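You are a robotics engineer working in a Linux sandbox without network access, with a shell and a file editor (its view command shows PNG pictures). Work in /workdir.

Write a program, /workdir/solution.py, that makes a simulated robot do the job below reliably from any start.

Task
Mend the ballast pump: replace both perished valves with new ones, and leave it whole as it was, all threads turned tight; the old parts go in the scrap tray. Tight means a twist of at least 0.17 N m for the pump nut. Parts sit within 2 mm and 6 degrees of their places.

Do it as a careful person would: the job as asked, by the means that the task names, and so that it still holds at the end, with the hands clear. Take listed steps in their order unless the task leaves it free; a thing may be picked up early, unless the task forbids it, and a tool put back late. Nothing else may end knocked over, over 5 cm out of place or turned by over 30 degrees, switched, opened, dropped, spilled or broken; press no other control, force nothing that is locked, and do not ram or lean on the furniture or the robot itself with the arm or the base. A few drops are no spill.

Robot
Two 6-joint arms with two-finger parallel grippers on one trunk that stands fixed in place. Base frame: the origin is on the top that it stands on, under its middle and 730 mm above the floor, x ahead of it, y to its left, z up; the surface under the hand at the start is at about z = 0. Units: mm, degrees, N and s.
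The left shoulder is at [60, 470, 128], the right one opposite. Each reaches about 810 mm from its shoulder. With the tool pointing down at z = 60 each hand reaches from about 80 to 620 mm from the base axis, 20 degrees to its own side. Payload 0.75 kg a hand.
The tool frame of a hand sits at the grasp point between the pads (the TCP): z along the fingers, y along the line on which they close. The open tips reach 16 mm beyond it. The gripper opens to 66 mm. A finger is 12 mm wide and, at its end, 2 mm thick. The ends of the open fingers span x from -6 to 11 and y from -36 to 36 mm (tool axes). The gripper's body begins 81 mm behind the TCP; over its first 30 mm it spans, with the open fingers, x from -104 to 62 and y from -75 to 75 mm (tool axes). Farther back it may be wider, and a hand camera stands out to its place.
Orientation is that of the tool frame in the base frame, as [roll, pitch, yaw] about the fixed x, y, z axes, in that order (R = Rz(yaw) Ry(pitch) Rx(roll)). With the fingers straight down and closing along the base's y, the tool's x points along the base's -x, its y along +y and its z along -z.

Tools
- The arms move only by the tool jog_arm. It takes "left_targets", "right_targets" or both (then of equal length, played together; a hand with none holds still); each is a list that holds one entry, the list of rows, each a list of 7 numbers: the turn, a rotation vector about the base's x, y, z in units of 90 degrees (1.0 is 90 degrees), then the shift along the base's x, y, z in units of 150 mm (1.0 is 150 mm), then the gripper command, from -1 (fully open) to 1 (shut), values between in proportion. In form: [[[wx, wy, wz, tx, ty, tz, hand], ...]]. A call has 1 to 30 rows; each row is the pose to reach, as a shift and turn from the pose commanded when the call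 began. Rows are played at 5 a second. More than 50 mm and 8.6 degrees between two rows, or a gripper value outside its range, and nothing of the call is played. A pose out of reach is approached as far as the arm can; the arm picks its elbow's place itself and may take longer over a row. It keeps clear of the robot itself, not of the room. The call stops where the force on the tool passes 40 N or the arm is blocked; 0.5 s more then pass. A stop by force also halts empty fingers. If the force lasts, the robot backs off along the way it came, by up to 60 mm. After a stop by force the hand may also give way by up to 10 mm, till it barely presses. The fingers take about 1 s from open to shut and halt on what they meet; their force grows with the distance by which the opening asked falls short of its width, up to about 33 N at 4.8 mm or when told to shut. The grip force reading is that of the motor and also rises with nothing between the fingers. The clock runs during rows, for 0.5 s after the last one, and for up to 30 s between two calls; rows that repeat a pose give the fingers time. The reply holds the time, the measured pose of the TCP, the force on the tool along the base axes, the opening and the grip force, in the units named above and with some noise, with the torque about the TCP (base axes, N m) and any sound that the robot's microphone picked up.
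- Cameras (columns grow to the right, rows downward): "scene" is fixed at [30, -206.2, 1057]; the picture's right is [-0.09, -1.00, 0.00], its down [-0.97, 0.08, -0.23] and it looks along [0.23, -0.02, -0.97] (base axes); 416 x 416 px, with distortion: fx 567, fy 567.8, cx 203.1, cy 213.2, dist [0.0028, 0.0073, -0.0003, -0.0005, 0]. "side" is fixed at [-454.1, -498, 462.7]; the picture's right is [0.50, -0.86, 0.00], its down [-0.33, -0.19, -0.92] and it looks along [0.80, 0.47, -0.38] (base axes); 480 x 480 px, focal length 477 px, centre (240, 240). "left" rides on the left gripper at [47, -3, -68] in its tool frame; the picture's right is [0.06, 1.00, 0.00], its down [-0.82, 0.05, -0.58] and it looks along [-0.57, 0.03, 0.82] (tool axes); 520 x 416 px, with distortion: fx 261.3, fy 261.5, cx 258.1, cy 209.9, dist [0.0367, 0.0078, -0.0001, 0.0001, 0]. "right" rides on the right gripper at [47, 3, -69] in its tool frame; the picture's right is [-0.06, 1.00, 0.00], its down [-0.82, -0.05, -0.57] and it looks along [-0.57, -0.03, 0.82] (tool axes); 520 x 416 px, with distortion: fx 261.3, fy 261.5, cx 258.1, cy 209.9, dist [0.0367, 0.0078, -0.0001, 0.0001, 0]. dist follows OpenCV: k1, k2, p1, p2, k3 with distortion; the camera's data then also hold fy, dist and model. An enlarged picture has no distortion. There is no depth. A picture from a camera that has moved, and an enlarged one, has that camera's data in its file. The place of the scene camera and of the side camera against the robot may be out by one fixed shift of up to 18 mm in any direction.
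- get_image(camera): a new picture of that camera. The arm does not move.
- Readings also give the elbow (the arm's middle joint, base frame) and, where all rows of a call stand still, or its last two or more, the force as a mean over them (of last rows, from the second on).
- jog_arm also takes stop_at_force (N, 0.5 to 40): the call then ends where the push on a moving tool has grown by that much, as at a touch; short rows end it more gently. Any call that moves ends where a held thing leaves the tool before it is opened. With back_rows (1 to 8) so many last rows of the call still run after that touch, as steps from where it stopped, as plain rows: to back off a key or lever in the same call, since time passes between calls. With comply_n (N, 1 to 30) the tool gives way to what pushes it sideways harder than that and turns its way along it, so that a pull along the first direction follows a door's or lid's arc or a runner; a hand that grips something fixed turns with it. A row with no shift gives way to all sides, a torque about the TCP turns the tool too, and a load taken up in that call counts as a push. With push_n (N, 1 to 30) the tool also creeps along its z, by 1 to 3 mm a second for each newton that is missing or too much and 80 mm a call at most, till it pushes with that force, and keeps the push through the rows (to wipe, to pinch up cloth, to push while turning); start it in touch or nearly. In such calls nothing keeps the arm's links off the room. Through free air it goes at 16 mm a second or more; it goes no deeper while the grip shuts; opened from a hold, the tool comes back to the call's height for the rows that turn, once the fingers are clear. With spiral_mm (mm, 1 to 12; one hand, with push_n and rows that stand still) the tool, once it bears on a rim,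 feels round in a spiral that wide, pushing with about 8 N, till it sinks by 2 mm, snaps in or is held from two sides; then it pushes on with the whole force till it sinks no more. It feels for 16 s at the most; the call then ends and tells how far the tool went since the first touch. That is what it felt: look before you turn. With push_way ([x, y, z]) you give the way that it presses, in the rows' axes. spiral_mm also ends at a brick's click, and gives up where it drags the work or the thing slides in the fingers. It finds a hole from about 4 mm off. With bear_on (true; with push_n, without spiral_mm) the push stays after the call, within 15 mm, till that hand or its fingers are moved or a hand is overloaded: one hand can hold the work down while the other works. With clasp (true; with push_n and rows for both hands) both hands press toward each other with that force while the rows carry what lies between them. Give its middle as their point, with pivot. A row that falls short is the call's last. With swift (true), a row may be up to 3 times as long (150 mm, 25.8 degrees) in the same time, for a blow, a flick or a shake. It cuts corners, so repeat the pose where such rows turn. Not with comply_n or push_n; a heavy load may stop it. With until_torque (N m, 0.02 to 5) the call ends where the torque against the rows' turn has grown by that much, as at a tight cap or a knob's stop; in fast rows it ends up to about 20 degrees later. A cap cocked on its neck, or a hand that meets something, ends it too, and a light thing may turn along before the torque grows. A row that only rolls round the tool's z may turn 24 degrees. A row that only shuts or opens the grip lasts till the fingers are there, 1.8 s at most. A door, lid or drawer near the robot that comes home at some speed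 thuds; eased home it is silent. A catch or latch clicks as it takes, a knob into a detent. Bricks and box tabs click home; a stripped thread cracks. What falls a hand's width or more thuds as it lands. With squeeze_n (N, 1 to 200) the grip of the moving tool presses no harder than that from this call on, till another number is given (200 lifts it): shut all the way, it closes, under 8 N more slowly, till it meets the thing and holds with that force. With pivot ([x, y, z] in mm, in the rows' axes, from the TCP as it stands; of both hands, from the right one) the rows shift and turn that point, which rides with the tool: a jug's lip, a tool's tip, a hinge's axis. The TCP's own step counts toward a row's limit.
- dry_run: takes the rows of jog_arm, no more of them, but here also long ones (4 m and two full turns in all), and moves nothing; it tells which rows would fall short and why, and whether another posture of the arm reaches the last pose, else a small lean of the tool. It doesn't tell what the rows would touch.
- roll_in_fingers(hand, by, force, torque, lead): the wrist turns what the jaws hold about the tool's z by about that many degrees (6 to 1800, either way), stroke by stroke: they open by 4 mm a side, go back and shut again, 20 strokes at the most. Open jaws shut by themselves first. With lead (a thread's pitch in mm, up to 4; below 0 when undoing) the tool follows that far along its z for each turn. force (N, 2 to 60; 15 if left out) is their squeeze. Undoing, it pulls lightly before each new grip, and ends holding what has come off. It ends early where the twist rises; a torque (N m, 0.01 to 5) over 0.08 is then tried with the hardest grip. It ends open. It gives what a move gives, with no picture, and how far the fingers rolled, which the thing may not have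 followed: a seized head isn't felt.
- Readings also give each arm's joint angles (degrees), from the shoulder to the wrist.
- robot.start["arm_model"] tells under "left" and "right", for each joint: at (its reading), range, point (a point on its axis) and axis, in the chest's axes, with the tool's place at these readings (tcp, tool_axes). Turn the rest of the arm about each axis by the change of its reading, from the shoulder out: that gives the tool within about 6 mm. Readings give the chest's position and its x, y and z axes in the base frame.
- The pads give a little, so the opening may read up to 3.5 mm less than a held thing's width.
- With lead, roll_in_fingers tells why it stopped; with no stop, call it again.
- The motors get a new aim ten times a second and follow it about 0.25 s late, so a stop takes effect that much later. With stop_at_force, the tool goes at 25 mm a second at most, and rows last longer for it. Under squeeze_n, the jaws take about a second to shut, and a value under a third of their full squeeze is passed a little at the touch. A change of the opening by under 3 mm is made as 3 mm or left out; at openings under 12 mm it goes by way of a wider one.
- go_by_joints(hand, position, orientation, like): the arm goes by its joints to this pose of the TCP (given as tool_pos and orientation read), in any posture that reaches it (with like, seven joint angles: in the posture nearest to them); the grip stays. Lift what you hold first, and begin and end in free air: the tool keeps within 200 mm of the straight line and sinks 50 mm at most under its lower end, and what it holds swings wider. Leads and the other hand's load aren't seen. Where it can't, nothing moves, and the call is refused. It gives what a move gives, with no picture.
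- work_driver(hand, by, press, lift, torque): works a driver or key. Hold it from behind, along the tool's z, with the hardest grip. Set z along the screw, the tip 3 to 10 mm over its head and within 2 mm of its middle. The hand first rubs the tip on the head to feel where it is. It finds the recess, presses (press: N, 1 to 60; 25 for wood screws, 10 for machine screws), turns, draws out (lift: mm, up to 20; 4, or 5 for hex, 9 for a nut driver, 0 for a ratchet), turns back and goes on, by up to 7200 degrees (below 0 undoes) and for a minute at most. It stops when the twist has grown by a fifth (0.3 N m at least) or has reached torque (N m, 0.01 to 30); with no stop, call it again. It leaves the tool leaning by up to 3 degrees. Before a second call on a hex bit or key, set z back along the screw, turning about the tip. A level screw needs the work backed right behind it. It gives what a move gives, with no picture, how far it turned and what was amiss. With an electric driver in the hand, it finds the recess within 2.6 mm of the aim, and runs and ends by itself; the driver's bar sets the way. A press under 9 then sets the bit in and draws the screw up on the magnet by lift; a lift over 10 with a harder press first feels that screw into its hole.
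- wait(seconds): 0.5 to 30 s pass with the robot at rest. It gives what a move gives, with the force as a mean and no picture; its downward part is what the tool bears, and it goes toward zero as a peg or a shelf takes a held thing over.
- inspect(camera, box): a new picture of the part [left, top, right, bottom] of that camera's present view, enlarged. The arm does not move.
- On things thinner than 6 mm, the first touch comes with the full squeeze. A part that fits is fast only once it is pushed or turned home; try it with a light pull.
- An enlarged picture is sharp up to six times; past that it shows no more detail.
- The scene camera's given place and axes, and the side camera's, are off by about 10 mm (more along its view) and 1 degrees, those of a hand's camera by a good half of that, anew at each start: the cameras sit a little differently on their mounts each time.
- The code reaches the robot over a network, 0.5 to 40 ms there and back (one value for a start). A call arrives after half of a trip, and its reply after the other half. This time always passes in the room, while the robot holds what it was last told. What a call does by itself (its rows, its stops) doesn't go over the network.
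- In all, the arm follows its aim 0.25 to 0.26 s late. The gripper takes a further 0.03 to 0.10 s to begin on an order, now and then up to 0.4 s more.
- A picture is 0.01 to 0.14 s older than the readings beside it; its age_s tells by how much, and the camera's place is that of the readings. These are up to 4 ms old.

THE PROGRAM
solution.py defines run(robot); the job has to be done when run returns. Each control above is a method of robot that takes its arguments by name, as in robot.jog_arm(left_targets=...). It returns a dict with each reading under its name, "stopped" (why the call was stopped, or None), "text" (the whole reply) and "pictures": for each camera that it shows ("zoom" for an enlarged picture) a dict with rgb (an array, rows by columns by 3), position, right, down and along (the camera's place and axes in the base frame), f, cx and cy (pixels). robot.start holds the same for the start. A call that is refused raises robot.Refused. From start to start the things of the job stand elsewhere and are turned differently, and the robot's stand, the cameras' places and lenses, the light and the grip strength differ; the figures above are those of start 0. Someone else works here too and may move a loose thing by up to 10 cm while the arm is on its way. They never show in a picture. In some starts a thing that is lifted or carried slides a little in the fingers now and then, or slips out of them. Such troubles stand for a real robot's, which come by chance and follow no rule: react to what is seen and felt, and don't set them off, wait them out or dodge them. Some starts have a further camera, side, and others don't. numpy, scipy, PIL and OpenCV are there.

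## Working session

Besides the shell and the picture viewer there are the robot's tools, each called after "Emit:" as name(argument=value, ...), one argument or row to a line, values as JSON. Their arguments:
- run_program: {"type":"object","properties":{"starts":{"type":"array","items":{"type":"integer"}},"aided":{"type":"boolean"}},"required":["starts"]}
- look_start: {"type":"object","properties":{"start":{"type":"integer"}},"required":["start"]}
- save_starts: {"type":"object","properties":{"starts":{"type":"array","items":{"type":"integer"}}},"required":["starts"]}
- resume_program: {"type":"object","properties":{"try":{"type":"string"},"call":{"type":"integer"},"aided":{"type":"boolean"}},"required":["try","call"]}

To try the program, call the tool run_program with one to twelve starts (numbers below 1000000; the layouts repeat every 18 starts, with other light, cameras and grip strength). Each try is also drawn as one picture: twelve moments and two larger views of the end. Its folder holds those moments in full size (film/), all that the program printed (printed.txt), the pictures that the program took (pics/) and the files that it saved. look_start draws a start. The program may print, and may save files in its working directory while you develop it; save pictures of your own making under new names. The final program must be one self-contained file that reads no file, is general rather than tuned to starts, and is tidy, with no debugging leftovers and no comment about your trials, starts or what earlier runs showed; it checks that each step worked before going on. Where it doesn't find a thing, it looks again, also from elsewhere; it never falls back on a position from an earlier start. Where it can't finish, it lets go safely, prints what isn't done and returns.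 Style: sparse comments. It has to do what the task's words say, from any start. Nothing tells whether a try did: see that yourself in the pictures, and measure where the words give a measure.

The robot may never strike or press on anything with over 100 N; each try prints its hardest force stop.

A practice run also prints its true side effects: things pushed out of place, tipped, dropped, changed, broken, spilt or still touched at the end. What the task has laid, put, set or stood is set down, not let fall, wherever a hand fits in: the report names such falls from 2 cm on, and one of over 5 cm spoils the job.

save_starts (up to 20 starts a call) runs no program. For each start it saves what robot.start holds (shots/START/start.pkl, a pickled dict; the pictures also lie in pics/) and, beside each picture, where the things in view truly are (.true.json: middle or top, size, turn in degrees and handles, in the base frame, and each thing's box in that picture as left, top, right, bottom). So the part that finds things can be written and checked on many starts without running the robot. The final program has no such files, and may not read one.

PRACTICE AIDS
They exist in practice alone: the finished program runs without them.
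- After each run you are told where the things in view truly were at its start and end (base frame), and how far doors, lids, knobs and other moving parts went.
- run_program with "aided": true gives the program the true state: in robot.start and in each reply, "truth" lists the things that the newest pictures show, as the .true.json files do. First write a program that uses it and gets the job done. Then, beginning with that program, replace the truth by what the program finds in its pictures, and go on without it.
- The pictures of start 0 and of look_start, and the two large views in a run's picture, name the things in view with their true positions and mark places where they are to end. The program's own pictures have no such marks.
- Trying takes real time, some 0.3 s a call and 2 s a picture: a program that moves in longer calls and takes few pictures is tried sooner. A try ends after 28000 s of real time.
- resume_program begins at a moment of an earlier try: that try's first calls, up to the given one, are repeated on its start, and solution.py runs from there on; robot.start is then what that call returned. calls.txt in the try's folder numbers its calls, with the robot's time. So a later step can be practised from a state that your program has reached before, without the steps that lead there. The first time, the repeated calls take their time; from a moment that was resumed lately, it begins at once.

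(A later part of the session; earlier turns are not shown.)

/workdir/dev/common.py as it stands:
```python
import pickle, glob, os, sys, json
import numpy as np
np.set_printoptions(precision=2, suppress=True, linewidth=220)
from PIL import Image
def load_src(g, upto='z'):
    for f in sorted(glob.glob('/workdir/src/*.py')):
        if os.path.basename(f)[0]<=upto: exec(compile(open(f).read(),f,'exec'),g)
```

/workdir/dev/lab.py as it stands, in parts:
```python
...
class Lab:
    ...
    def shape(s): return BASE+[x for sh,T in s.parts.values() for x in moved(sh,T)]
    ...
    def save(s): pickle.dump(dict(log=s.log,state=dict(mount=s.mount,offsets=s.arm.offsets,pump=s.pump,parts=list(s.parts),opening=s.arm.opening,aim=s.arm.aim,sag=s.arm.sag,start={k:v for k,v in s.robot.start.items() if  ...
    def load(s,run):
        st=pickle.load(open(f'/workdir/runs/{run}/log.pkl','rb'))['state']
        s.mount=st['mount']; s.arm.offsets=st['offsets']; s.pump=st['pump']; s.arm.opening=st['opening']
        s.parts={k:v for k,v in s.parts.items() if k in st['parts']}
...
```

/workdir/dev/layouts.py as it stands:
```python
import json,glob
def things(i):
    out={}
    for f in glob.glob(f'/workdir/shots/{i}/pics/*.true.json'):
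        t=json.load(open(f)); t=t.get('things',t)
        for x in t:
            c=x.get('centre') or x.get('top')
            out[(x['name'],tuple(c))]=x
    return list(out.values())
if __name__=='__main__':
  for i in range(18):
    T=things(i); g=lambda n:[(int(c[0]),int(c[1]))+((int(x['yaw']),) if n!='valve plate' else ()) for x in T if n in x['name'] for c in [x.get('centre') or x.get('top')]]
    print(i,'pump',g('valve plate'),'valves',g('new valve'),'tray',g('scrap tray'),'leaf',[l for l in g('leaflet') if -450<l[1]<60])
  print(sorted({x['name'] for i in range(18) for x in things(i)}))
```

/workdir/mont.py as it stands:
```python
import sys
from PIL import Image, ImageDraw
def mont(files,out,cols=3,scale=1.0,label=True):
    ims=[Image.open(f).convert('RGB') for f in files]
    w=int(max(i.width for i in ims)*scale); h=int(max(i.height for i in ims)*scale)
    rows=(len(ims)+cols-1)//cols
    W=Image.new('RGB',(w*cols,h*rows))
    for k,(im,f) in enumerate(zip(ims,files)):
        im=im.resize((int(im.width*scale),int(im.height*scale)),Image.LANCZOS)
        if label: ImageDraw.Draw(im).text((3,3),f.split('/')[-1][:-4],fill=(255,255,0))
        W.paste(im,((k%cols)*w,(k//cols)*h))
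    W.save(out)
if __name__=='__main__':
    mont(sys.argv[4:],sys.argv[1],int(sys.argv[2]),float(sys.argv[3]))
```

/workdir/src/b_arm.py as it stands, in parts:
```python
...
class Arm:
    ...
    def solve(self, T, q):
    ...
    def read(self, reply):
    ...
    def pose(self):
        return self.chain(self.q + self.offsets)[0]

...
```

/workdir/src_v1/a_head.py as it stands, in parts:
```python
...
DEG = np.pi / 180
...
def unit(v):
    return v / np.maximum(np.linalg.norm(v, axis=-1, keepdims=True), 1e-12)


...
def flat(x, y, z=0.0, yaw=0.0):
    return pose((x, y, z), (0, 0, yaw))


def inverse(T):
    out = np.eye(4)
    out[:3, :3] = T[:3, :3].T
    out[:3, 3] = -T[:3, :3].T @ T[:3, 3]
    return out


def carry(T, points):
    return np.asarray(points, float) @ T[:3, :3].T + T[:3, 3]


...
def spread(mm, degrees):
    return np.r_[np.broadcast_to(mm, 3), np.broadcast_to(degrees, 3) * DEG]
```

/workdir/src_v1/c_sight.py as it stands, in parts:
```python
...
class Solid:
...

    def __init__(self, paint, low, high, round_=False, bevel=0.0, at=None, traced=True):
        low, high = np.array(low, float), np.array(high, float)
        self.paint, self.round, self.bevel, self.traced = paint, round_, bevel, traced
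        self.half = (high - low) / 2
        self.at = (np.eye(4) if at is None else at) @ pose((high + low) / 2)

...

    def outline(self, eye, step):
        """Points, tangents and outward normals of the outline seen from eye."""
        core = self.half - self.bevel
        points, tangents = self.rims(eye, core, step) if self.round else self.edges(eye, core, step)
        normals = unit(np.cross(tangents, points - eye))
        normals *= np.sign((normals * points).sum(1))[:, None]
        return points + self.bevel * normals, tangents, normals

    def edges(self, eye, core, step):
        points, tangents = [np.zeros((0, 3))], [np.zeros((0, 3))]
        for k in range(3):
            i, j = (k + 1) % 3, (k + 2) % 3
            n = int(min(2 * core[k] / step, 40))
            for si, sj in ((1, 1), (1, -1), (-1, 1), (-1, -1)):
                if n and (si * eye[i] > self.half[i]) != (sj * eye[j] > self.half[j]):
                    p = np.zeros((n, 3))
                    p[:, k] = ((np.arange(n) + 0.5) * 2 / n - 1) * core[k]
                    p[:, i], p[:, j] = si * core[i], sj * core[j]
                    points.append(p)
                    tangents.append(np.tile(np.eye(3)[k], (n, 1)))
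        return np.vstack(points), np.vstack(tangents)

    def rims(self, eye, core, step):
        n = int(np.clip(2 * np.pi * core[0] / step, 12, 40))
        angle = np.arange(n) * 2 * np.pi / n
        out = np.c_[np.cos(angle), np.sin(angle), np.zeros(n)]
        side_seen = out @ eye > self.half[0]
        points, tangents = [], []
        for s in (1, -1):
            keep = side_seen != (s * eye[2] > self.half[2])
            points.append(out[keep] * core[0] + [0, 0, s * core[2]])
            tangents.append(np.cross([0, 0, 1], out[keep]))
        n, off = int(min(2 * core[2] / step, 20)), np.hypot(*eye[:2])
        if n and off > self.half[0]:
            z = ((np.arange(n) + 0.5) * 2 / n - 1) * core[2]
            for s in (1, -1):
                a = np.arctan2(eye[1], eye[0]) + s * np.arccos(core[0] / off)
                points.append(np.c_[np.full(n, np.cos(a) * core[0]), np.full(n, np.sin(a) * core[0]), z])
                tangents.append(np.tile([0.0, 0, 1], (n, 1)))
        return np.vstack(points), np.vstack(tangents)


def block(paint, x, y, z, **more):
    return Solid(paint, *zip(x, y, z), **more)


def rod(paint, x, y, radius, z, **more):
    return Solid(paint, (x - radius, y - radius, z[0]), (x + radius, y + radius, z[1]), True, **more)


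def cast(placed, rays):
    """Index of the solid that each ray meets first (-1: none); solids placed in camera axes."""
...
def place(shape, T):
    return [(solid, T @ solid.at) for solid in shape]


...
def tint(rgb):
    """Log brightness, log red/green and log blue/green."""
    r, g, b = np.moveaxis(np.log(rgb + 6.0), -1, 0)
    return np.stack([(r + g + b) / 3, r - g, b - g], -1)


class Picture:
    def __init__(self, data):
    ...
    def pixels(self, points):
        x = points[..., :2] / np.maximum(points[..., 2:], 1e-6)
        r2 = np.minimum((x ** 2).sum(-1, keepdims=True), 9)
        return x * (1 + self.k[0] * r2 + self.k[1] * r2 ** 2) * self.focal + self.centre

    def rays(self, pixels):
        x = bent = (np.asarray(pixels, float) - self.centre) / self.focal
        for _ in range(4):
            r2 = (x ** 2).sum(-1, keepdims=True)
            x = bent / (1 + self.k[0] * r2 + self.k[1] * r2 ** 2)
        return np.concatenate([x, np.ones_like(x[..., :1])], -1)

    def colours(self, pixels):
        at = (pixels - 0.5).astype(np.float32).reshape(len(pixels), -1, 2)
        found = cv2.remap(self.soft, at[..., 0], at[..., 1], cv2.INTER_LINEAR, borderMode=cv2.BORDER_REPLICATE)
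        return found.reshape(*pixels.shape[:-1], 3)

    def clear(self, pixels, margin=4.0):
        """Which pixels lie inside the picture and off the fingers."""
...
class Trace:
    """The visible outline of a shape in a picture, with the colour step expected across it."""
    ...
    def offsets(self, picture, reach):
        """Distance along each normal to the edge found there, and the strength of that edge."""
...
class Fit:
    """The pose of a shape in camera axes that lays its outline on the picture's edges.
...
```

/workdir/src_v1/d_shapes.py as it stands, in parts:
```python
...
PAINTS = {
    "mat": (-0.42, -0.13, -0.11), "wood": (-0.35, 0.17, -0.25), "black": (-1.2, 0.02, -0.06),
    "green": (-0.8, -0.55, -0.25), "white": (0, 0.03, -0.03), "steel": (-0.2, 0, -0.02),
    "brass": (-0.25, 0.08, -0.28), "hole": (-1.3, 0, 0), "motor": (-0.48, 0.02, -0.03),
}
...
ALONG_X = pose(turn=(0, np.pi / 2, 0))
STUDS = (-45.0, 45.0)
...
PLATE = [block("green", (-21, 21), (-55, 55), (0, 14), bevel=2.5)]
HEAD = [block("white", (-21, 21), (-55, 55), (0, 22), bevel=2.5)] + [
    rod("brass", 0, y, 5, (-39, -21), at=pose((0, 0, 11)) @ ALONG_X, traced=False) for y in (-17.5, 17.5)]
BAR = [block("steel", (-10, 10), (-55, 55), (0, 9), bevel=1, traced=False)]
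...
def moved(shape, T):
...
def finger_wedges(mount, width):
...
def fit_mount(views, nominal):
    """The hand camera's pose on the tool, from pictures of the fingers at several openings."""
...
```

Emit:
run_program(
  starts=[14],
)

```text
start 14: the program ran to its end; ended at 68 s after 55 calls; force stops 0; side effects: none; picture: runs/012_start14/film.png
truly, at the start (base frame, mm): new valve middle [150.0, -49.0, 12.0], turned -178.0 degrees; new valve middle [322.0, -277.0, 12.0], turned -178.0 degrees; valve plate middle [220.0, -100.0, 52.0], turned -90.0 degrees; pump head middle [212.0, -100.0, 70.0], turned -90.0 degrees; clamp bar middle [220.0, -100.0, 86.0], turned -90.0 degrees; pump nut middle [220.0, -55.0, 96.0], turned -90.0 degrees; pump nut middle [220.0, -145.0, 96.0], turned -90.0 degrees; scrap tray top [240.0, -296.0, 4.0], turned 79.0 degrees; large gear middle [240.0, 446.0, 38.0], turned -90.0 degrees; large gear middle [240.0, 524.0, 38.0], turned -90.0 degrees; gear holder middle [240.0, 485.0, 10.0], turned -90.0 degrees; leaflet middle [467.0, -282.0, 133.0], turned -87.0 degrees; scrap tray middle [240.0, -296.0, 11.0], turned -101.0 degrees; bearing bar middle [360.0, 290.0, 17.0], turned -90.0 degrees; beacon mast middle [272.0, -607.0, 31.0], turned -90.0 degrees; bar rest middle [360.0, 310.0, 7.0], turned -90.0 degrees
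truly, at the end (base frame, mm): new valve middle [150.0, -49.0, 12.0], turned -178.0 degrees; new valve middle [322.0, -277.0, 12.0], turned -178.0 degrees; valve plate middle [220.0, -100.0, 52.0], turned -90.0 degrees; pump head middle [212.0, -100.0, 70.0], turned -90.0 degrees; clamp bar middle [220.0, -100.0, 86.0], turned -90.0 degrees; pump nut middle [220.0, -55.0, 96.0], turned -90.0 degrees; pump nut middle [220.0, -145.0, 96.0], turned -90.0 degrees; scrap tray top [240.0, -296.0, 4.0], turned 79.0 degrees; scrap tray middle [240.0, -296.0, 11.0], turned -101.0 degrees; drive joint middle [275.0, 95.0, 15.0], turned -90.0 degrees; gearbox nut middle [207.0, 95.0, 7.0], turned -90.0 degrees; drive joint middle [330.0, 95.0, 15.0], turned -90.0 degrees; gearbox nut middle [145.0, 95.0, 7.0], turned -90.0 degrees; leaflet middle [467.0, -282.0, 133.0], turned -87.0 degrees; large gear middle [240.0, 446.0, 38.0], turned -90.0 degrees; large gear middle [240.0, 524.0, 38.0], turned -90.0 degrees































z1 sd [0.01 0.02 0.07 0.03 0.03 0.01 0.03 0.25 0.49 0.62 0.48 0.54] diff [0.01 0.01 0.01 0.01 0.02 0.   0.02 0.05 0.05 0.61 0.51 0.46]
wait sd [0.01 0.02 0.01 0.01 0.01 0.   0.05 0.06 0.14 0.46 0.34 0.28] diff [0.01 0.01 0.01 0.01 0.01 0.   0.04 0.05 0.09 0.51 0.39 0.31]
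z8 sd [0.02 0.03 0.03 0.02 0.02 0.01 0.14 0.11 0.33 0.48 0.52 0.43] diff [0.   0.01 0.01 0.01 0.01 0.   0.04 0.05 0.06 0.53 0.52 0.38]
down1 sd [0.02 0.14 0.18 0.01 0.13 0.02 0.32 0.42 3.79 0.61 1.03 1.1 ] diff [0.01 0.01 0.08 0.01 0.07 0.01 0.13 0.27 0.39 0.68 0.65 0.58]
[[   0.16    0.17   -0.05   -0.03    0.5    -0.15  249.9  -120.6   145.  ]
 [   0.09    0.19    0.01    0.22    0.53    0.06  249.51 -120.69  144.61]
 [   0.09    0.2     0.05    0.09    0.53    0.28  249.79 -120.93  144.29]
 [  -0.01    0.19    0.13    0.05    0.41    0.16  250.38 -121.32  143.99]
 [  -0.03    0.21    0.08    0.05    0.53    0.28  250.4  -121.7   144.1 ]
 [   0.03    0.21    0.07   -0.03    0.62    0.09  250.28 -121.7   144.1 ]
 [   0.15    0.27    0.03   -0.02    0.68   -0.14  249.47 -121.5   143.9 ]]
```

```bash
cd /workdir && python3 -c "
import pickle,numpy as np
np.set_printoptions(precision=2,suppress=True,linewidth=200)
o=pickle.load(open('runs/012_start14/out.pkl','rb'))
print(o['z1'][[0,1,2,4,7,13]]);print(o['wait'][[0,-1]]);print(o['z8'][[0,-1]]);print(o['down1'])
o,errs,_,_=pickle.load(open('runs/011_start14/out.pkl','rb'))
print(np.array(errs)[:8].reshape(-1,6))
"
```

```text
[[   0.25    0.39   -0.42   -0.05    0.75    0.36  249.89 -119.3   159.43   -0.2     0.6     1.3 ]
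 [   0.23    0.4    -0.42   -0.01    0.76    0.35  249.88 -119.3   159.32    0.6     0.1     2.  ]
 [   0.23    0.4    -0.39   -0.01    0.72    0.35  249.86 -119.33  159.21   -0.3     0.1     2.  ]
 [   0.23    0.42   -0.36   -0.04    0.74    0.35  249.86 -119.53  158.92   -0.7     0.1     1.3 ]
 [   0.24    0.43   -0.32   -0.04    0.7     0.36  249.79 -119.58  158.6    -0.3     1.      1.9 ]
 [   0.23    0.46   -0.22   -0.11    0.68    0.36  249.89 -119.99  157.91    0.9    -0.3     1.1 ]]
[[   0.23    0.46   -0.21   -0.11    0.68    0.36  249.89 -120.08  157.82   -0.6     0.      0.6 ]
 [   0.24    0.5    -0.21   -0.13    0.68    0.37  249.88 -120.01  157.57    0.3    -0.5     0.7 ]]
[[   0.26    0.52   -0.2    -0.12    0.66    0.37  249.79 -119.92  157.38   -1.1     0.6     1.2 ]
 [   0.22    0.6    -0.14   -0.16    0.61    0.36  250.09 -120.17  156.48    0.1    -0.8    -0.1 ]]
[[   0.22    0.58   -0.28   -0.16    0.79    0.36  250.09 -120.17  156.39    0.1    -0.4    -0.4 ]
 [   0.22    0.55   -0.44   -0.16    0.96    0.36  250.09 -120.08  156.39    1.6     0.4     1.4 ]
 [   0.22    0.52   -0.57   -0.16    1.14    0.36  250.09 -120.08  156.3     0.9     1.      1.1 ]
 [   0.23    0.49   -0.6    -0.15    1.11    0.32  250.08 -119.87  155.61    1.4     2.5     1.5 ]
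 [   0.24    0.43   -0.46   -0.15    1.07    0.32  249.78 -120.27  154.31    1.2     3.2     2.4 ]
 [   0.27    0.43   -0.52   -0.15    0.95    0.33  249.98 -119.6   153.61    1.2     2.      2.2 ]
 [   0.23    0.38   -0.43   -0.15    0.96    0.32  249.95 -120.13  152.47    1.8     3.1     1.8 ]
 [   0.26    0.36   -0.38   -0.16    0.91    0.33  249.79 -120.09  151.42    0.6     3.      2.4 ]
 [   0.25    0.31   -0.43   -0.14    0.9     0.33  249.88 -119.89  151.01    0.4     1.3     2.8 ]
 [   0.24    0.27   -0.24   -0.12    0.9     0.32  249.48 -120.67  149.31    0.4     2.6     3.  ]
 [   0.26    0.23   -0.04   -0.14    0.78    0.33  249.17 -121.11  147.59    2.4     2.4     2.9 ]
 [   0.27    0.18   -0.14   -0.15    0.84    0.34  249.29 -120.89  147.41    0.7     2.7     2.6 ]
 [   0.26    0.17   -0.09   -0.14    0.7     0.33  249.38 -120.7   146.22    1.      2.3     4.4 ]
 [   0.25    0.13   -0.08   -0.14    0.69    0.33  249.46 -120.73  145.5     1.6     1.9     3.2 ]]
[[ 0.44  0.95  0.24 -0.   -0.15 -0.24]
 [ 0.43  0.05  0.02 -0.14 -0.08 -0.26]
 [-0.67 -0.59  0.07 -0.12  0.13  0.16]
 [-0.69 -1.49  0.07 -0.1   0.12  0.24]
 [ 0.3   0.95 -0.31  0.03  0.03 -0.24]
 [-1.44 -0.42  2.16  0.13 -0.18  0.08]
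 [-1.8   0.84 -0.36  0.08 -0.09  0.04]
 [ 1.   -0.34 -1.63 -0.03  0.1  -0.02]
 [-0.67 -1.08 -0.64 -0.33  0.23  0.16]
 [-0.78  0.5   1.01  0.11 -0.09  0.22]
 [ 2.07 -0.95 -0.42  0.11  0.   -0.33]
 [ 0.58  0.59 -0.21  0.21 -0.01 -0.05]
 [-0.7   0.68 -0.44 -0.11 -0.28  0.27]
 [-0.76  1.35  1.74  0.09  0.13  0.22]
 [-0.19  1.4   1.3   0.44 -0.2   0.  ]
 [ 0.47  0.49  0.21  0.05 -0.07 -0.06]
 [ 0.36  0.08  0.04  0.03 -0.06 -0.06]
 [ 0.17 -0.59 -0.08 -0.06 -0.04 -0.06]
 [-0.49  0.06 -0.14  0.03  0.16 -0.03]
 [-0.3  -0.15 -0.25 -0.02  0.15 -0.04]
 [-0.18 -0.46 -0.18 -0.11 -0.07  0.07]
 [-0.68 -0.04 -1.95 -0.36  0.16  0.06]
 [ 1.21  0.52  0.68  0.05 -0.01 -0.05]
 [-0.52  0.92  1.86  0.42 -0.21  0.14]]
```

```bash
cd /workdir && sed -n 1,200p dev/pumpdim.py | cut -c1-220
```

```text
from common import *
load_src(globals(),'a'); exec(open('/workdir/src/c_sight.py').read())
from scipy.optimize import least_squares
PAINT={'mat':(-.42,-.13,-.11),'wood':(-.35,.17,-.25),'black':(-1.2,.02,-.06),'green':(-.8,-.55,-.25),'white':(0,.03,-.03),'steel':(-.2,0,-.02),'brass':(-.25,.08,-.28),'hole':(-1.3,0,0),'motor':(-.48,.02,-.03)}
def colour_step(a,b):
    d=np.array(PAINT[b])-PAINT[a]; w=np.array([.15,1,1])
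    if 'steel' in (a,b) and 'white' in (a,b): return np.zeros(3),3.0
    return d*w/((d*w)@d),0.0
def model(d):
    s=[block('wood',(d['wx0'],d['wx1']),(-d['wy'],d['wy']),(d['z0'],d['wz'])),
       block('black',(-d['bx'],d['bx']),(-d['by'],d['by']),(d['wz'],45),bevel=1.5),
       block('green',(-21,21),(-55,55),(45,59),bevel=d['hb']),
       block('white',(-d['hx'],d['hx']),(-d['hy'],d['hy']),(59,d['hz']),bevel=d['hb']),
       block('steel',(-10,10),(-55,55),(81,90),bevel=1,traced=False),
       rod('motor',0,0,18,(20,80),at=pose((0,0,26),(0,np.pi/2,0)),traced=False)]
    for y in (-45,45):
        s+=[rod('brass',0,y,d['nr'],(90,d['nz']))]
        s+=[rod('brass',0,y*.39,5,(-40,-21),at=pose((0,0,70),(0,np.pi/2,0)),traced=False)]
    return s
D=dict(wx0=-33.5,wx1=81.3,wy=65.3,wz=8.1,bx=22.2,by=55.7,hb=2.5,nr=12.15,nz=101,hx=21,hy=55,hz=81,z0=0)
def draw(pic,fit,name,scale=2):
    im=cv2.resize(pic.rgb.astype(np.uint8),None,fx=scale,fy=scale,interpolation=cv2.INTER_CUBIC)
    for p,g in zip(pic.pixels(carry(fit.pose,fit.trace.points)),fit.good):
        cv2.circle(im,tuple(int(v*scale*16) for v in p-.5/scale),16,(0,255,255) if g else (255,0,255),-1,cv2.LINE_AA,4)
    Image.fromarray(im).save(name)
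if __name__=='__main__':
    G=[-0.117, 4.956, 1.781, 0.363, 0.2, 0.448, 0.102]
    X=np.array([[ -4.44,0.57,3.66,0.43,-0.59,-0.27],[-12.66,0.42,3.16,-0.55,-0.06,-0.43],[-11.46,5.21,2.38,0.03,-0.63,0.76],[7.34,-2.69,-10.37,0.08,-0.1,0.59],[-2.97,0.07,4.37,-0.09,0.73,0.34],[6.23,-5.14,-10.59,-0.4,0.1
    M0=pose([47.03,3.01,-66.99],[-0.46967,-0.49799,1.57418])
    def wedges(M,w):
        out=[]
        for s in(-1,1):
            y=w/2+G[0]; P1=np.array([G[1],s*y,16]); P2=np.array([-G[1],s*y,16]); P3=np.array([G[1],s*(y+G[2]),16])
            ch=carry(inverse(M),[P3+np.array([G[4],s*G[5],-1])*36,P3,P1,P2,P2+np.array([-G[3],s*G[6],-1])*50])
            n=unit(np.cross(ch[:-1],ch[1:])); c=carry(inverse(M),[0,s*(y+8),-10]); out.append(n*-np.sign(n@c)[:,None])
        return out
    V=[]
    for k,d in enumerate(sorted(glob.glob('/workdir/runs/005_*'))):
        L=pickle.load(open(d+'/log.pkl','rb')); M=nudged(M0,X[k])
        P=[t for t in L[0]['r']['truth'] if t['name']=='valve plate'][0]['centre']; W=flat(P[0],P[1])
        corr=np.eye(4)
        for l in L[1:]:
            if l['r']['pictures'] and l['tag'][0]!='g':
                pic=Picture(l['r']['pictures']['right']); pic.wedges=wedges(M,l['state']['right_width'])
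                T=np.eye(4); T[:3,:3]=l['R']; T[:3,3]=l['p']
                g=inverse(T@M)@W
                f=Fit(pic,model(D),g,spread(20,5),reach=36)
                f=Fit(pic,model(D),f.pose,spread(20,5),reach=8)
                V.append(dict(run=d,k=k,tag=l['tag'],pic=pic,fit=f,T=T,M=M,W=W,q=l['state']['right_joint angles'],arm=L[0]['r']['arm_model']['right']))
        0 and print(d,[round(v['fit'].share,2) for v in V if v['k']==k])
    keys=list(D)
    for it in range(7):
        # dims by the reduced normal equations
        A=np.eye(len(keys))*1; b=np.zeros(len(keys))
        for v in V:
            f=v['fit']=Fit(v['pic'],model(D),v['fit'].pose,spread(20,5),reach=5)
            if f.share<.5: continue
            pic=v['pic']; tr=Trace(pic,model(D),f.pose); off,st=tr.offsets(pic,3); w=np.clip((st-.12)/.4,0,1)/(1+(off/(1.5 if it<2 else .6))**2)**2
            m=lambda T,P: (pic.pixels(carry(T,P))*tr.normal).sum(1)
            m0=m(f.pose,tr.points)
            Jp=np.stack([m(f.pose@pose(e[:3],e[3:]),tr.points)-m0 for e in np.eye(6)*1e-4],1)/1e-4
            Jd=[]
            for key in keys:
                t2=Trace(pic,model({**D,key:D[key]+1e-4}),f.pose)
                Jd.append((m(f.pose,t2.points)-m0)/1e-4 if len(t2.at)==len(tr.at) else None)
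            if any(j is None or abs(j).max()>20 for j in Jd): continue
            Jd=np.array(Jd).T; s=np.sqrt(w)[:,None]; Jp*=s; Jd*=s; r=off*s[:,0]
            Pj=Jp@np.linalg.pinv(Jp); Jd-=Pj@Jd; r-=Pj@r
            A+=Jd.T@Jd; b+=Jd.T@r
        for key,dv in zip(keys,np.linalg.solve(A,b)): D[key]+=dv
        print({k:round(float(x),2) for k,x in D.items()},np.mean([v['fit'].share for v in V]))
    pickle.dump([{**{k:x for k,x in v.items() if k not in('pic','fit')},'pose':v['fit'].pose,'info':v['fit'].information,'share':v['fit'].share} for v in V],open('/workdir/dev/views.pkl','wb'))
    from collections import defaultdict
    acc=defaultdict(list)
    for v in V:
        tr=v['fit'].trace; c=tint(v['pic'].colours(tr.at+2.5*tr.normal))-tint(v['pic'].colours(tr.at-2.5*tr.normal))
        for s,x,g in zip(tr.sides,c,v['fit'].good): acc[tuple(map(str,s))].append(np.r_[x,g])
    for k,x in acc.items():
        if 0: print(k,len(x),np.mean(x,0),np.std(x,0))
    if 0:
      for i,j in enumerate([1,3,9,14,34,40]): draw(V[j]['pic'],V[j]['fit'],f'/workdir/pics/f{i}.png')
```

```bash
cd /workdir && cat > dev/dims2.py <<'E'
import sys; sys.path.insert(0,'/workdir/dev')
from common import *
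load_src(globals(),'d')
PAINTS.update(brown=(-1.1,.35,-.2),orange=(-.4,.85,-.7),red=(-.7,1.1,0))
def model(d,parts):
    s=[block('wood',(d['wx0'],d['wx1']),(-d['wy'],d['wy']),(0,d['wz'])),
       block('black',(-d['bx'],d['bx']),(-d['by'],d['by']),(8,45),bevel=1.2),
       rod('motor',0,0,d['mr'],(20,d['mx']),at=pose((0,0,d['mz']))@ALONG_X)]
    s+=[rod('steel',0,y,3,(45,101),traced=False) for y in STUDS]
    s+=[rod('brown',0,y*d['vy'],d['vr'],(45,d['vz'])) for y in (-1,1)]
    if 'plate' in parts: s+=[block('green',(-d['px'],d['px']),(-d['py'],d['py']),(45,59),bevel=d['pb'])]
    if 'plate' in parts: s+=[rod('hole',0,y*d['hy'],d['hr'],(58.9,59.1)) for y in (-1,1)]
    if 'head' in parts: s+=[block('white',(-d['px'],d['px']),(-d['py'],d['py']),(59,81),bevel=d['pb'])]+moved(HEAD[1:],flat(0,0,59))
    if 'bar' in parts: s+=moved(BAR,flat(0,0,81))
    for k,y in (('n0',-45),('n1',45)):
        if k in parts: s+=[rod('brass',0,y,d['nr'],(90,d['nz']))]
    return s
D=dict(wx0=-33.6,wx1=81.2,wy=65.3,wz=8,bx=22.2,by=55.7,mr=14,mx=66,mz=26,vy=17,vr=8,vz=54,px=21,py=55,pb=1.5,hy=17,hr=5,nr=12.15,nz=102)
def draw(pic,fit,scale=2):
    im=cv2.resize(pic.rgb.astype(np.uint8),None,fx=scale,fy=scale,interpolation=cv2.INTER_CUBIC)
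    for p,g in zip(pic.pixels(carry(fit.pose,fit.trace.points)),fit.good):
        cv2.circle(im,tuple(int(v*scale*16) for v in p-.5/scale),20,(0,255,255) if g else (255,0,255),-1,cv2.LINE_AA,4)
    return Image.fromarray(im)
V=[]
for run in ('010_start12','010_start15','011_start14','011_start15'):
    L=pickle.load(open(f'/workdir/runs/{run}/log.pkl','rb'))['log']
    for i,l in enumerate(L):
        if l['tag'] in('c','over','near','bare','zoom') or (l['tag']=='r' and i%3==0):
            pic=Picture(l['pic']); pic.wedges=finger_wedges(l['mount'],l['width'])
            g=inverse(l['T']@l['mount'])@l['pump']; f=Fit(pic,model(D,l['parts']),g,spread(5,2),reach=10)
            V.append(dict(pic=pic,fit=f,parts=l['parts'],tag=(run,i,l['tag'])))
print(len(V)); keys=list(D)
for it in range(6):
    A=np.eye(len(keys))*1; b=np.zeros(len(keys))
    for v in V:
        M=lambda d: model(d,v['parts'])
        f=v['fit']=Fit(v['pic'],M(D),v['fit'].pose,spread(20,5),reach=5)
        if f.share<.4 or f.count<50: continue
        pic=v['pic']; tr=Trace(pic,M(D),f.pose); off,st=tr.offsets(pic,6 if it<2 else 3); w=np.clip((st-.12)/.4,0,1)/(1+(off/(4 if it<2 else 1 if it<4 else .6))**2)**2
        m=lambda T,P: (pic.pixels(carry(T,P))*tr.normal).sum(1)
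        m0=m(f.pose,tr.points); Jp=np.stack([m(f.pose@pose(e[:3],e[3:]),tr.points)-m0 for e in np.eye(6)*1e-4],1)/1e-4; Jd=[]
        for key in keys:
            t2=Trace(pic,M({**D,key:D[key]+1e-5}),f.pose); Jd.append((m(f.pose,t2.points)-m0)/1e-5 if len(t2.at)==len(tr.at) else None)
        if any(j is None or abs(j).max()>40 for j in Jd): continue
        Jd=np.array(Jd).T; s=np.sqrt(w)[:,None]; Jp*=s; Jd*=s; r=off*s[:,0]; Pj=Jp@np.linalg.pinv(Jp); Jd-=Pj@Jd; r-=Pj@r; A+=Jd.T@Jd; b+=Jd.T@r
    for key in ('px','py'): A[keys.index(key),keys.index(key)]+=1e5
    for key,dv in zip(keys,np.linalg.solve(A,b)): D[key]+=dv
print({k:round(float(x),2) for k,x in D.items()},np.mean([v['fit'].share for v in V]))
sel=[v for v in V if v['tag'][0]=='010_start12' and v['tag'][1] in(7,24,32,40,44,50)]
for k,v in enumerate(sel): draw(v['pic'],v['fit']).save(f'/tmp/f{k}.png')
E
python3 dev/dims2.py && python3 mont.py /tmp/m.png 3 0.62 /tmp/f?.png
```

```text
55
{'wx0': -33.84, 'wx1': 80.43, 'wy': 65.06, 'wz': 8.58, 'bx': 22.72, 'by': 55.41, 'mr': 15.31, 'mx': 68.33, 'mz': 26.16, 'vy': 16.82, 'vr': 7.91, 'vz': 53.58, 'px': 21.0, 'py': 55.0, 'pb': 2.83, 'hy': 16.69, 'hr': 5.02, 'nr': 11.97, 'nz': 101.2} 0.8737616973694567
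```

View /tmp/m.png

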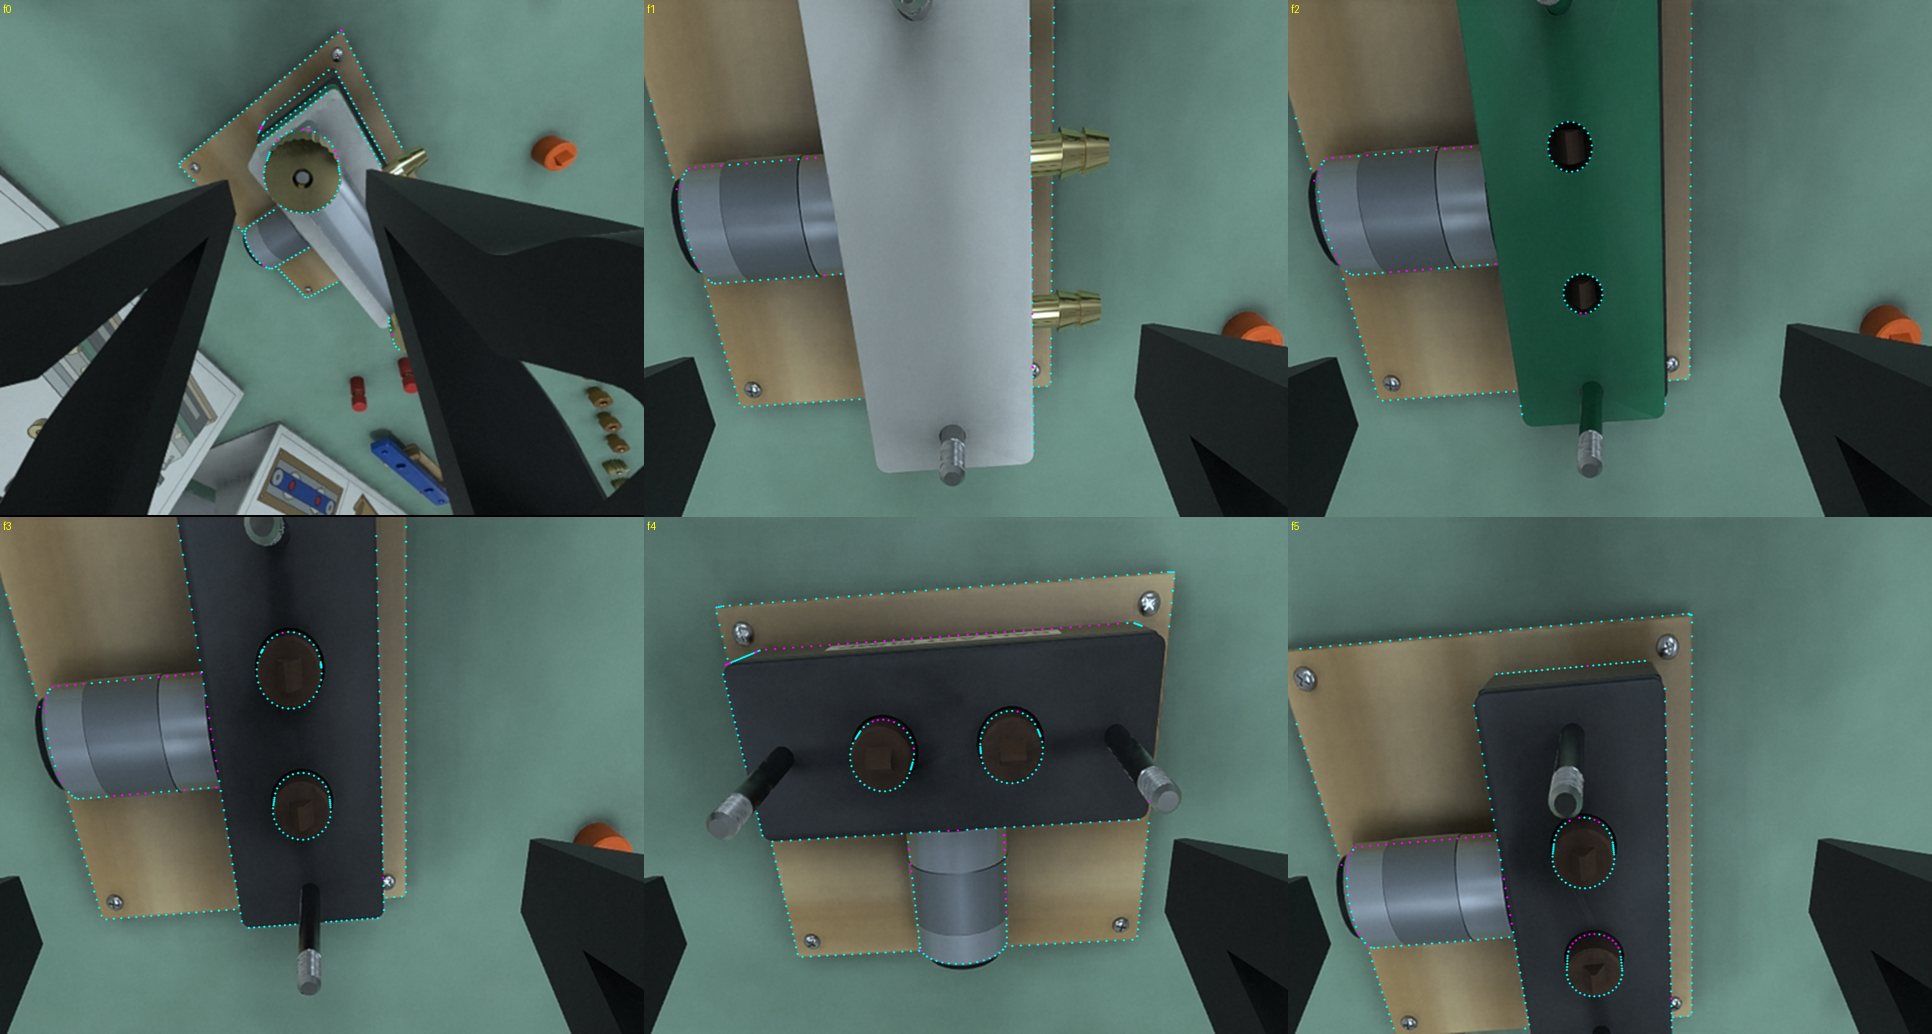

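```bash
cd /workdir && python3 - <<'E'
s=open('src/c_sight.py').read()
s=s.replace('''    def __init__(self, paint, low, high, round_=False, bevel=0.0, at=None, traced=True):''','''    def __init__(self, paint, low, high, round_=False, at=None, traced=True):''')
s=s.replace('self.paint, self.round, self.bevel, self.traced = paint, round_, bevel, traced','self.paint, self.round, self.traced = paint, round_, traced')
a=s.index('    def outline('); b=s.index('def block(')
s=s[:a]+'''    def outline(self, eye, step):
        """Points, tangents and outward normals of the outline seen from eye."""
        points, tangents = self.rims(eye, step) if self.round else self.edges(eye, step)
        normals = unit(np.cross(tangents, points - eye))
        return points, tangents, normals * np.sign((normals * points).sum(1))[:, None]

    def edges(self, eye, step):
        """The level edges of a box, short of its rounded corners."""
        points, tangents = [np.zeros((0, 3))], [np.zeros((0, 3))]
        for k in (0, 1):
            reach = self.half[k] - 3
            n = int(min(2 * reach / step, 40))
            for side, end in ((1, 1), (1, -1), (-1, 1), (-1, -1)):
                if n > 0 and (side * eye[1 - k] > self.half[1 - k]) != (end * eye[2] > self.half[2]):
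                    p = np.tile(self.half * (side, side, end), (n, 1))
                    p[:, k] = ((np.arange(n) + 0.5) * 2 / n - 1) * reach
                    points.append(p)
                    tangents.append(np.tile(np.eye(3)[k], (n, 1)))
        return np.vstack(points), np.vstack(tangents)

    def rims(self, eye, step):
        radius, _, height = self.half
        n = int(np.clip(2 * np.pi * radius / step, 16, 48))
        angle = np.arange(n) * 2 * np.pi / n
        out = np.c_[np.cos(angle), np.sin(angle), np.zeros(n)]
        points, tangents = [], []
        for end in (1, -1):
            keep = (out @ eye > radius) != (end * eye[2] > height)
            points.append(out[keep] * radius + (0, 0, end * height))
            tangents.append(np.cross([0, 0, 1], out[keep]))
        off = np.hypot(*eye[:2])
        n = int(min(2 * height * off / np.linalg.norm(eye) / step, 20))
        if n and off > radius:
            z = ((np.arange(n) + 0.5) * 2 / n - 1) * height
            for side in (1, -1):
                a = np.arctan2(eye[1], eye[0]) + side * np.arccos(radius / off)
                points.append(np.c_[np.full(n, np.cos(a) * radius), np.full(n, np.sin(a) * radius), z])
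                tangents.append(np.tile([0.0, 0, 1], (n, 1)))
        return np.vstack(points), np.vstack(tangents)


'''+s[b:]
open('src/c_sight.py','w').write(s)
import re
s=open('src/d_shapes.py').read(); s=re.sub(r', bevel=[\d.]+','',s); open('src/d_shapes.py','w').write(s)
s=open('dev/dims2.py').read(); s=re.sub(r",bevel=(1\.2|d\['pb'\])",'',s)
s=s.replace("rod('motor',0,0,d['mr'],(20,d['mx']),at=pose((0,0,d['mz']))@ALONG_X)","rod('motor',0,0,16,(20,72),at=pose((0,0,26))@ALONG_X,traced=False)").replace("mr=14,mx=66,mz=26,","").replace("pb=1.5,","hx=21,hY=55,")
s=s.replace("block('white',(-d['px'],d['px']),(-d['py'],d['py'])","block('white',(-d['hx'],d['hx']),(-d['hY'],d['hY'])").replace("    for key in ('px','py'): A[keys.index(key),keys.index(key)]+=1e5\n","")
open('dev/dims2.py','w').write(s)
E
python3 dev/dims2.py && python3 mont.py /tmp/m.png 3 0.62 /tmp/f?.png
```

```text
55
{'wx0': -34.22, 'wx1': 81.19, 'wy': 65.71, 'wz': 8.76, 'bx': 22.91, 'by': 55.96, 'vy': 16.96, 'vr': 8.0, 'vz': 54.62, 'px': 21.36, 'py': 55.1, 'hx': 20.91, 'hY': 54.98, 'hy': 17.01, 'hr': 5.02, 'nr': 11.88, 'nz': 103.52} 0.8941087968842735
```

View /tmp/m.png

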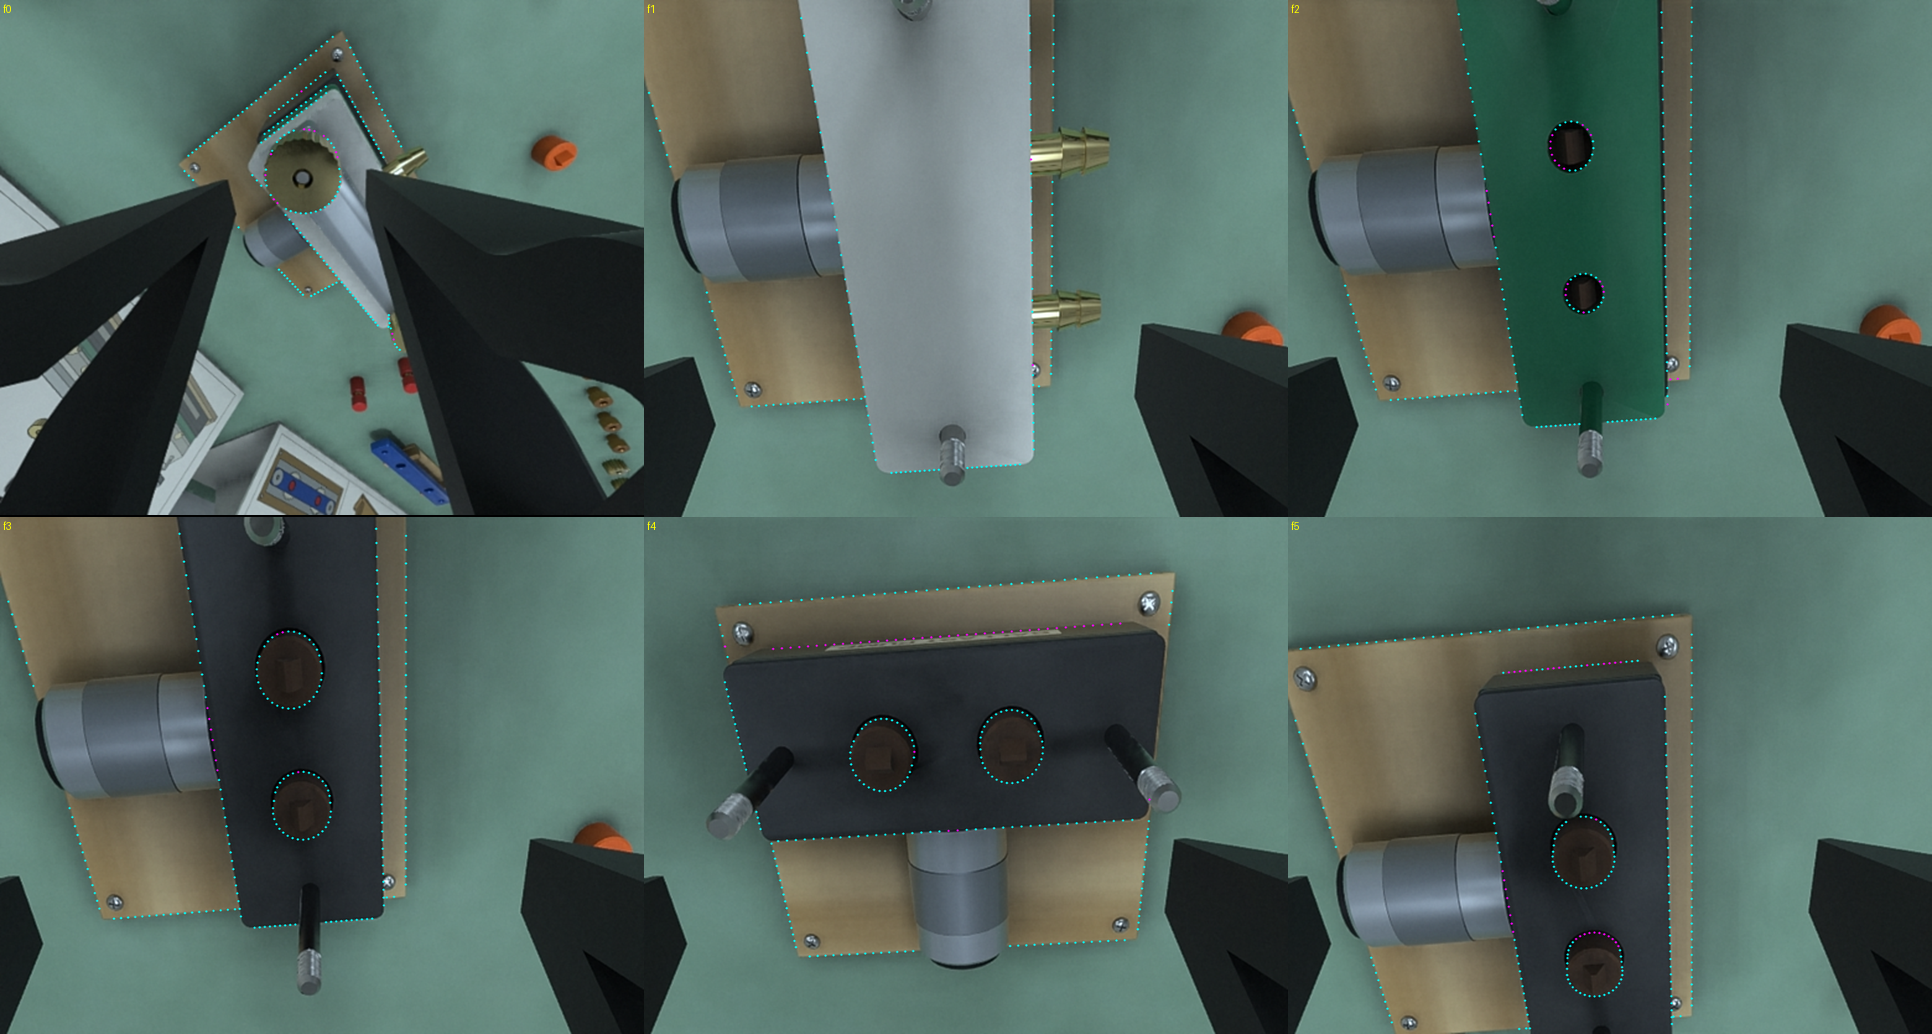

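```bash
cd /workdir && cat > dev/colours.py <<'E'
import sys; sys.path.insert(0,'/workdir/dev')
from common import *
load_src(globals(),'d')
from layouts import things
from collections import defaultdict
PAINTS.update(brown=(-1.1,.35,-.2),orange=(-.4,.85,-.7),red=(-.7,1.1,0),joint=(0,1,0),grey=(0,0,0))
def model(parts,n):
    s=[block('wood',(-34.3,81.2),(-65.7,65.7),(0,8.8)),block('black',(-23,23),(-56,56),(8.8,45)),rod('motor',0,0,16,(20,72),at=pose((0,0,26))@ALONG_X,traced=False)]
    s+=[rod('brown',0,y*17,8,(45,54.5)) for y in (-1,1)]
    if 'plate' in parts: s+=moved(PLATE,flat(0,0,45))
    if 'head' in parts: s+=moved(HEAD[:1],flat(0,0,59))
    if 'bar' in parts: s+=moved(BAR,flat(0,0,81))
    for k,y in (('n0',-45),('n1',45)):
        if k in parts: s+=[rod('brass',0,y,12,(90,103))]
    T=things(n); P=[t for t in T if t['name']=='valve plate'][0]['centre']; o=[]
    for t in T:
        if t['name']=='new valve': o.append(rod('orange',t['centre'][0]-P[0],t['centre'][1]-P[1],8,(0,16)))
        if t['name']=='drive joint': o.append(rod('joint',t['centre'][0]-P[0],t['centre'][1]-P[1],7,(0,30)))
        if t['name']=='gearbox nut': o.append(rod('grey',t['centre'][0]-P[0],t['centre'][1]-P[1],12,(0,13)))
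        if t['name']=='scrap tray' and 'top' in t: o+=moved([block('red',(-53,53),(-41,41),(0,22))],flat(t['top'][0]-P[0],t['top'][1]-P[1],0,t['yaw']*DEG))
    return s,o,flat(P[0],P[1])
M0=pose([47.03,3.01,-66.99],[-0.46967,-0.49799,1.57418])
def views(run):
    L=pickle.load(open(f'/workdir/runs/{run}/log.pkl','rb')); ALL=['plate','head','bar','n0','n1']
    if isinstance(L,dict):
        for l in L['log']:
            if l['tag'] in('c','over','bare'):
                pic=Picture(l['pic']); pic.wedges=finger_wedges(l['mount'],l['width']); yield pic,l['T']@l['mount'],l['parts']
    else:
        M=None
        for l in L[1:]:
            if l['r']['pictures'] and l['tag'][0]!='g':
                pic=Picture(l['r']['pictures']['right']); w=l['state']['right_width']
                if M is None: M=fit_mount([(pic,w)],M0)[0]
                pic.wedges=finger_wedges(M,w); T=np.eye(4); T[:3,:3]=l['R']; T[:3,3]=l['p']; yield pic,T@M,ALL
out=defaultdict(list)
for run in sorted(os.path.basename(d) for d in glob.glob('/workdir/runs/005_*'))+['010_start12']:
    acc=defaultdict(list)
    for pic,cam,parts in views(run):
        s,o,W=model(parts,int(run.split('start')[1]))
        f=Fit(pic,s,inverse(cam)@W,spread(20,5),reach=36); f=Fit(pic,s,f.pose,spread(20,5))
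        if f.share<.7: continue
        px=np.stack(np.meshgrid(np.arange(2,520,2.),np.arange(2,416,2.)),-1); pl=place(s+o,f.pose); rays=pic.rays(px.reshape(-1,2))
        k=cast(pl,rays).reshape(px.shape[:2]); ok=pic.clear(px,6); t=tint(pic.colours(px))
        d=inverse(f.pose); rr=rays@d[:3,:3].T; g=(d[:3,3]-rr*d[2,3]/rr[:,2:]).reshape(*px.shape[:2],3)
        for i,name in enumerate([x.paint for x,_ in pl]+['mat']):
            m=cv2.erode(((k==(i if name!='mat' else -1))&ok).astype(np.uint8),np.ones((3,3)))>0
            if name=='mat': m&=(abs(g[...,0]+30)<130)&(abs(g[...,1]+40)<130)
            acc[name].append(t[m])
    mat=np.median(np.concatenate(acc['mat']),0); print(run,'mat',mat)
    for k,v in acc.items():
        v=np.concatenate(v)-mat
        if len(v)>20: out[k].append(np.r_[np.median(v,0),(np.percentile(v,84,0)-np.percentile(v,16,0))/2])
for k,v in out.items(): v=np.array(v); print('%7s'%k,len(v),'mean',v.mean(0)[:3],'min',v.min(0)[:3],'max',v.max(0)[:3],'within',v.mean(0)[3:])
E
python3 dev/colours.py
```

```text
005_start0 mat [ 4.99 -0.13 -0.14]
005_start1 mat [ 4.94 -0.14 -0.16]
005_start12 mat [ 4.85 -0.27 -0.07]
005_start14 mat [ 4.79 -0.1  -0.19]
005_start15 mat [ 4.77 -0.14 -0.17]
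005_start2 mat [ 4.74 -0.11 -0.21]
005_start3 mat [ 4.71 -0.18 -0.19]
005_start7 mat [ 5.12 -0.13 -0.13]
010_start12 mat [ 4.79 -0.27 -0.07]
   wood 9 mean [-0.17  0.33 -0.14] min [-0.2   0.31 -0.15] max [-0.13  0.34 -0.13] within [0.17 0.02 0.05]
  black 9 mean [-0.96  0.19  0.03] min [-1.19  0.16 -0.01] max [-0.83  0.21  0.15] within [0.38 0.05 0.06]
  motor 9 mean [-0.15  0.15  0.15] min [-0.19  0.14  0.13] max [-0.12  0.15  0.16] within [0.24 0.01 0.04]
  green 9 mean [-0.73 -0.58 -0.2 ] min [-0.88 -0.64 -0.21] max [-0.68 -0.53 -0.15] within [0.12 0.18 0.02]
  white 9 mean [0.21 0.18 0.1 ] min [0.14 0.17 0.09] max [0.27 0.19 0.11] within [0.18 0.01 0.01]
  steel 9 mean [0.05 0.15 0.15] min [-0.11  0.14  0.13] max [0.17 0.16 0.15] within [0.28 0.01 0.02]
  brass 9 mean [-0.13  0.26 -0.22] min [-0.43  0.25 -0.23] max [-0.01  0.27 -0.21] within [0.49 0.05 0.1 ]
 orange 9 mean [-0.54  0.92 -0.5 ] min [-0.7   0.87 -0.53] max [-0.46  0.95 -0.42] within [0.33 0.08 0.14]
    red 9 mean [-0.44  0.9   0.07] min [-0.57  0.78  0.05] max [-0.34  0.95  0.08] within [0.35 0.13 0.04]
    mat 9 mean [0. 0. 0.] min [0. 0. 0.] max [0. 0. 0.] within [0.12 0.01 0.01]
  brown 1 mean [-1.01  0.41 -0.04] min [-1.01  0.41 -0.04] max [-1.01  0.41 -0.04] within [0.14 0.02 0.02]
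```

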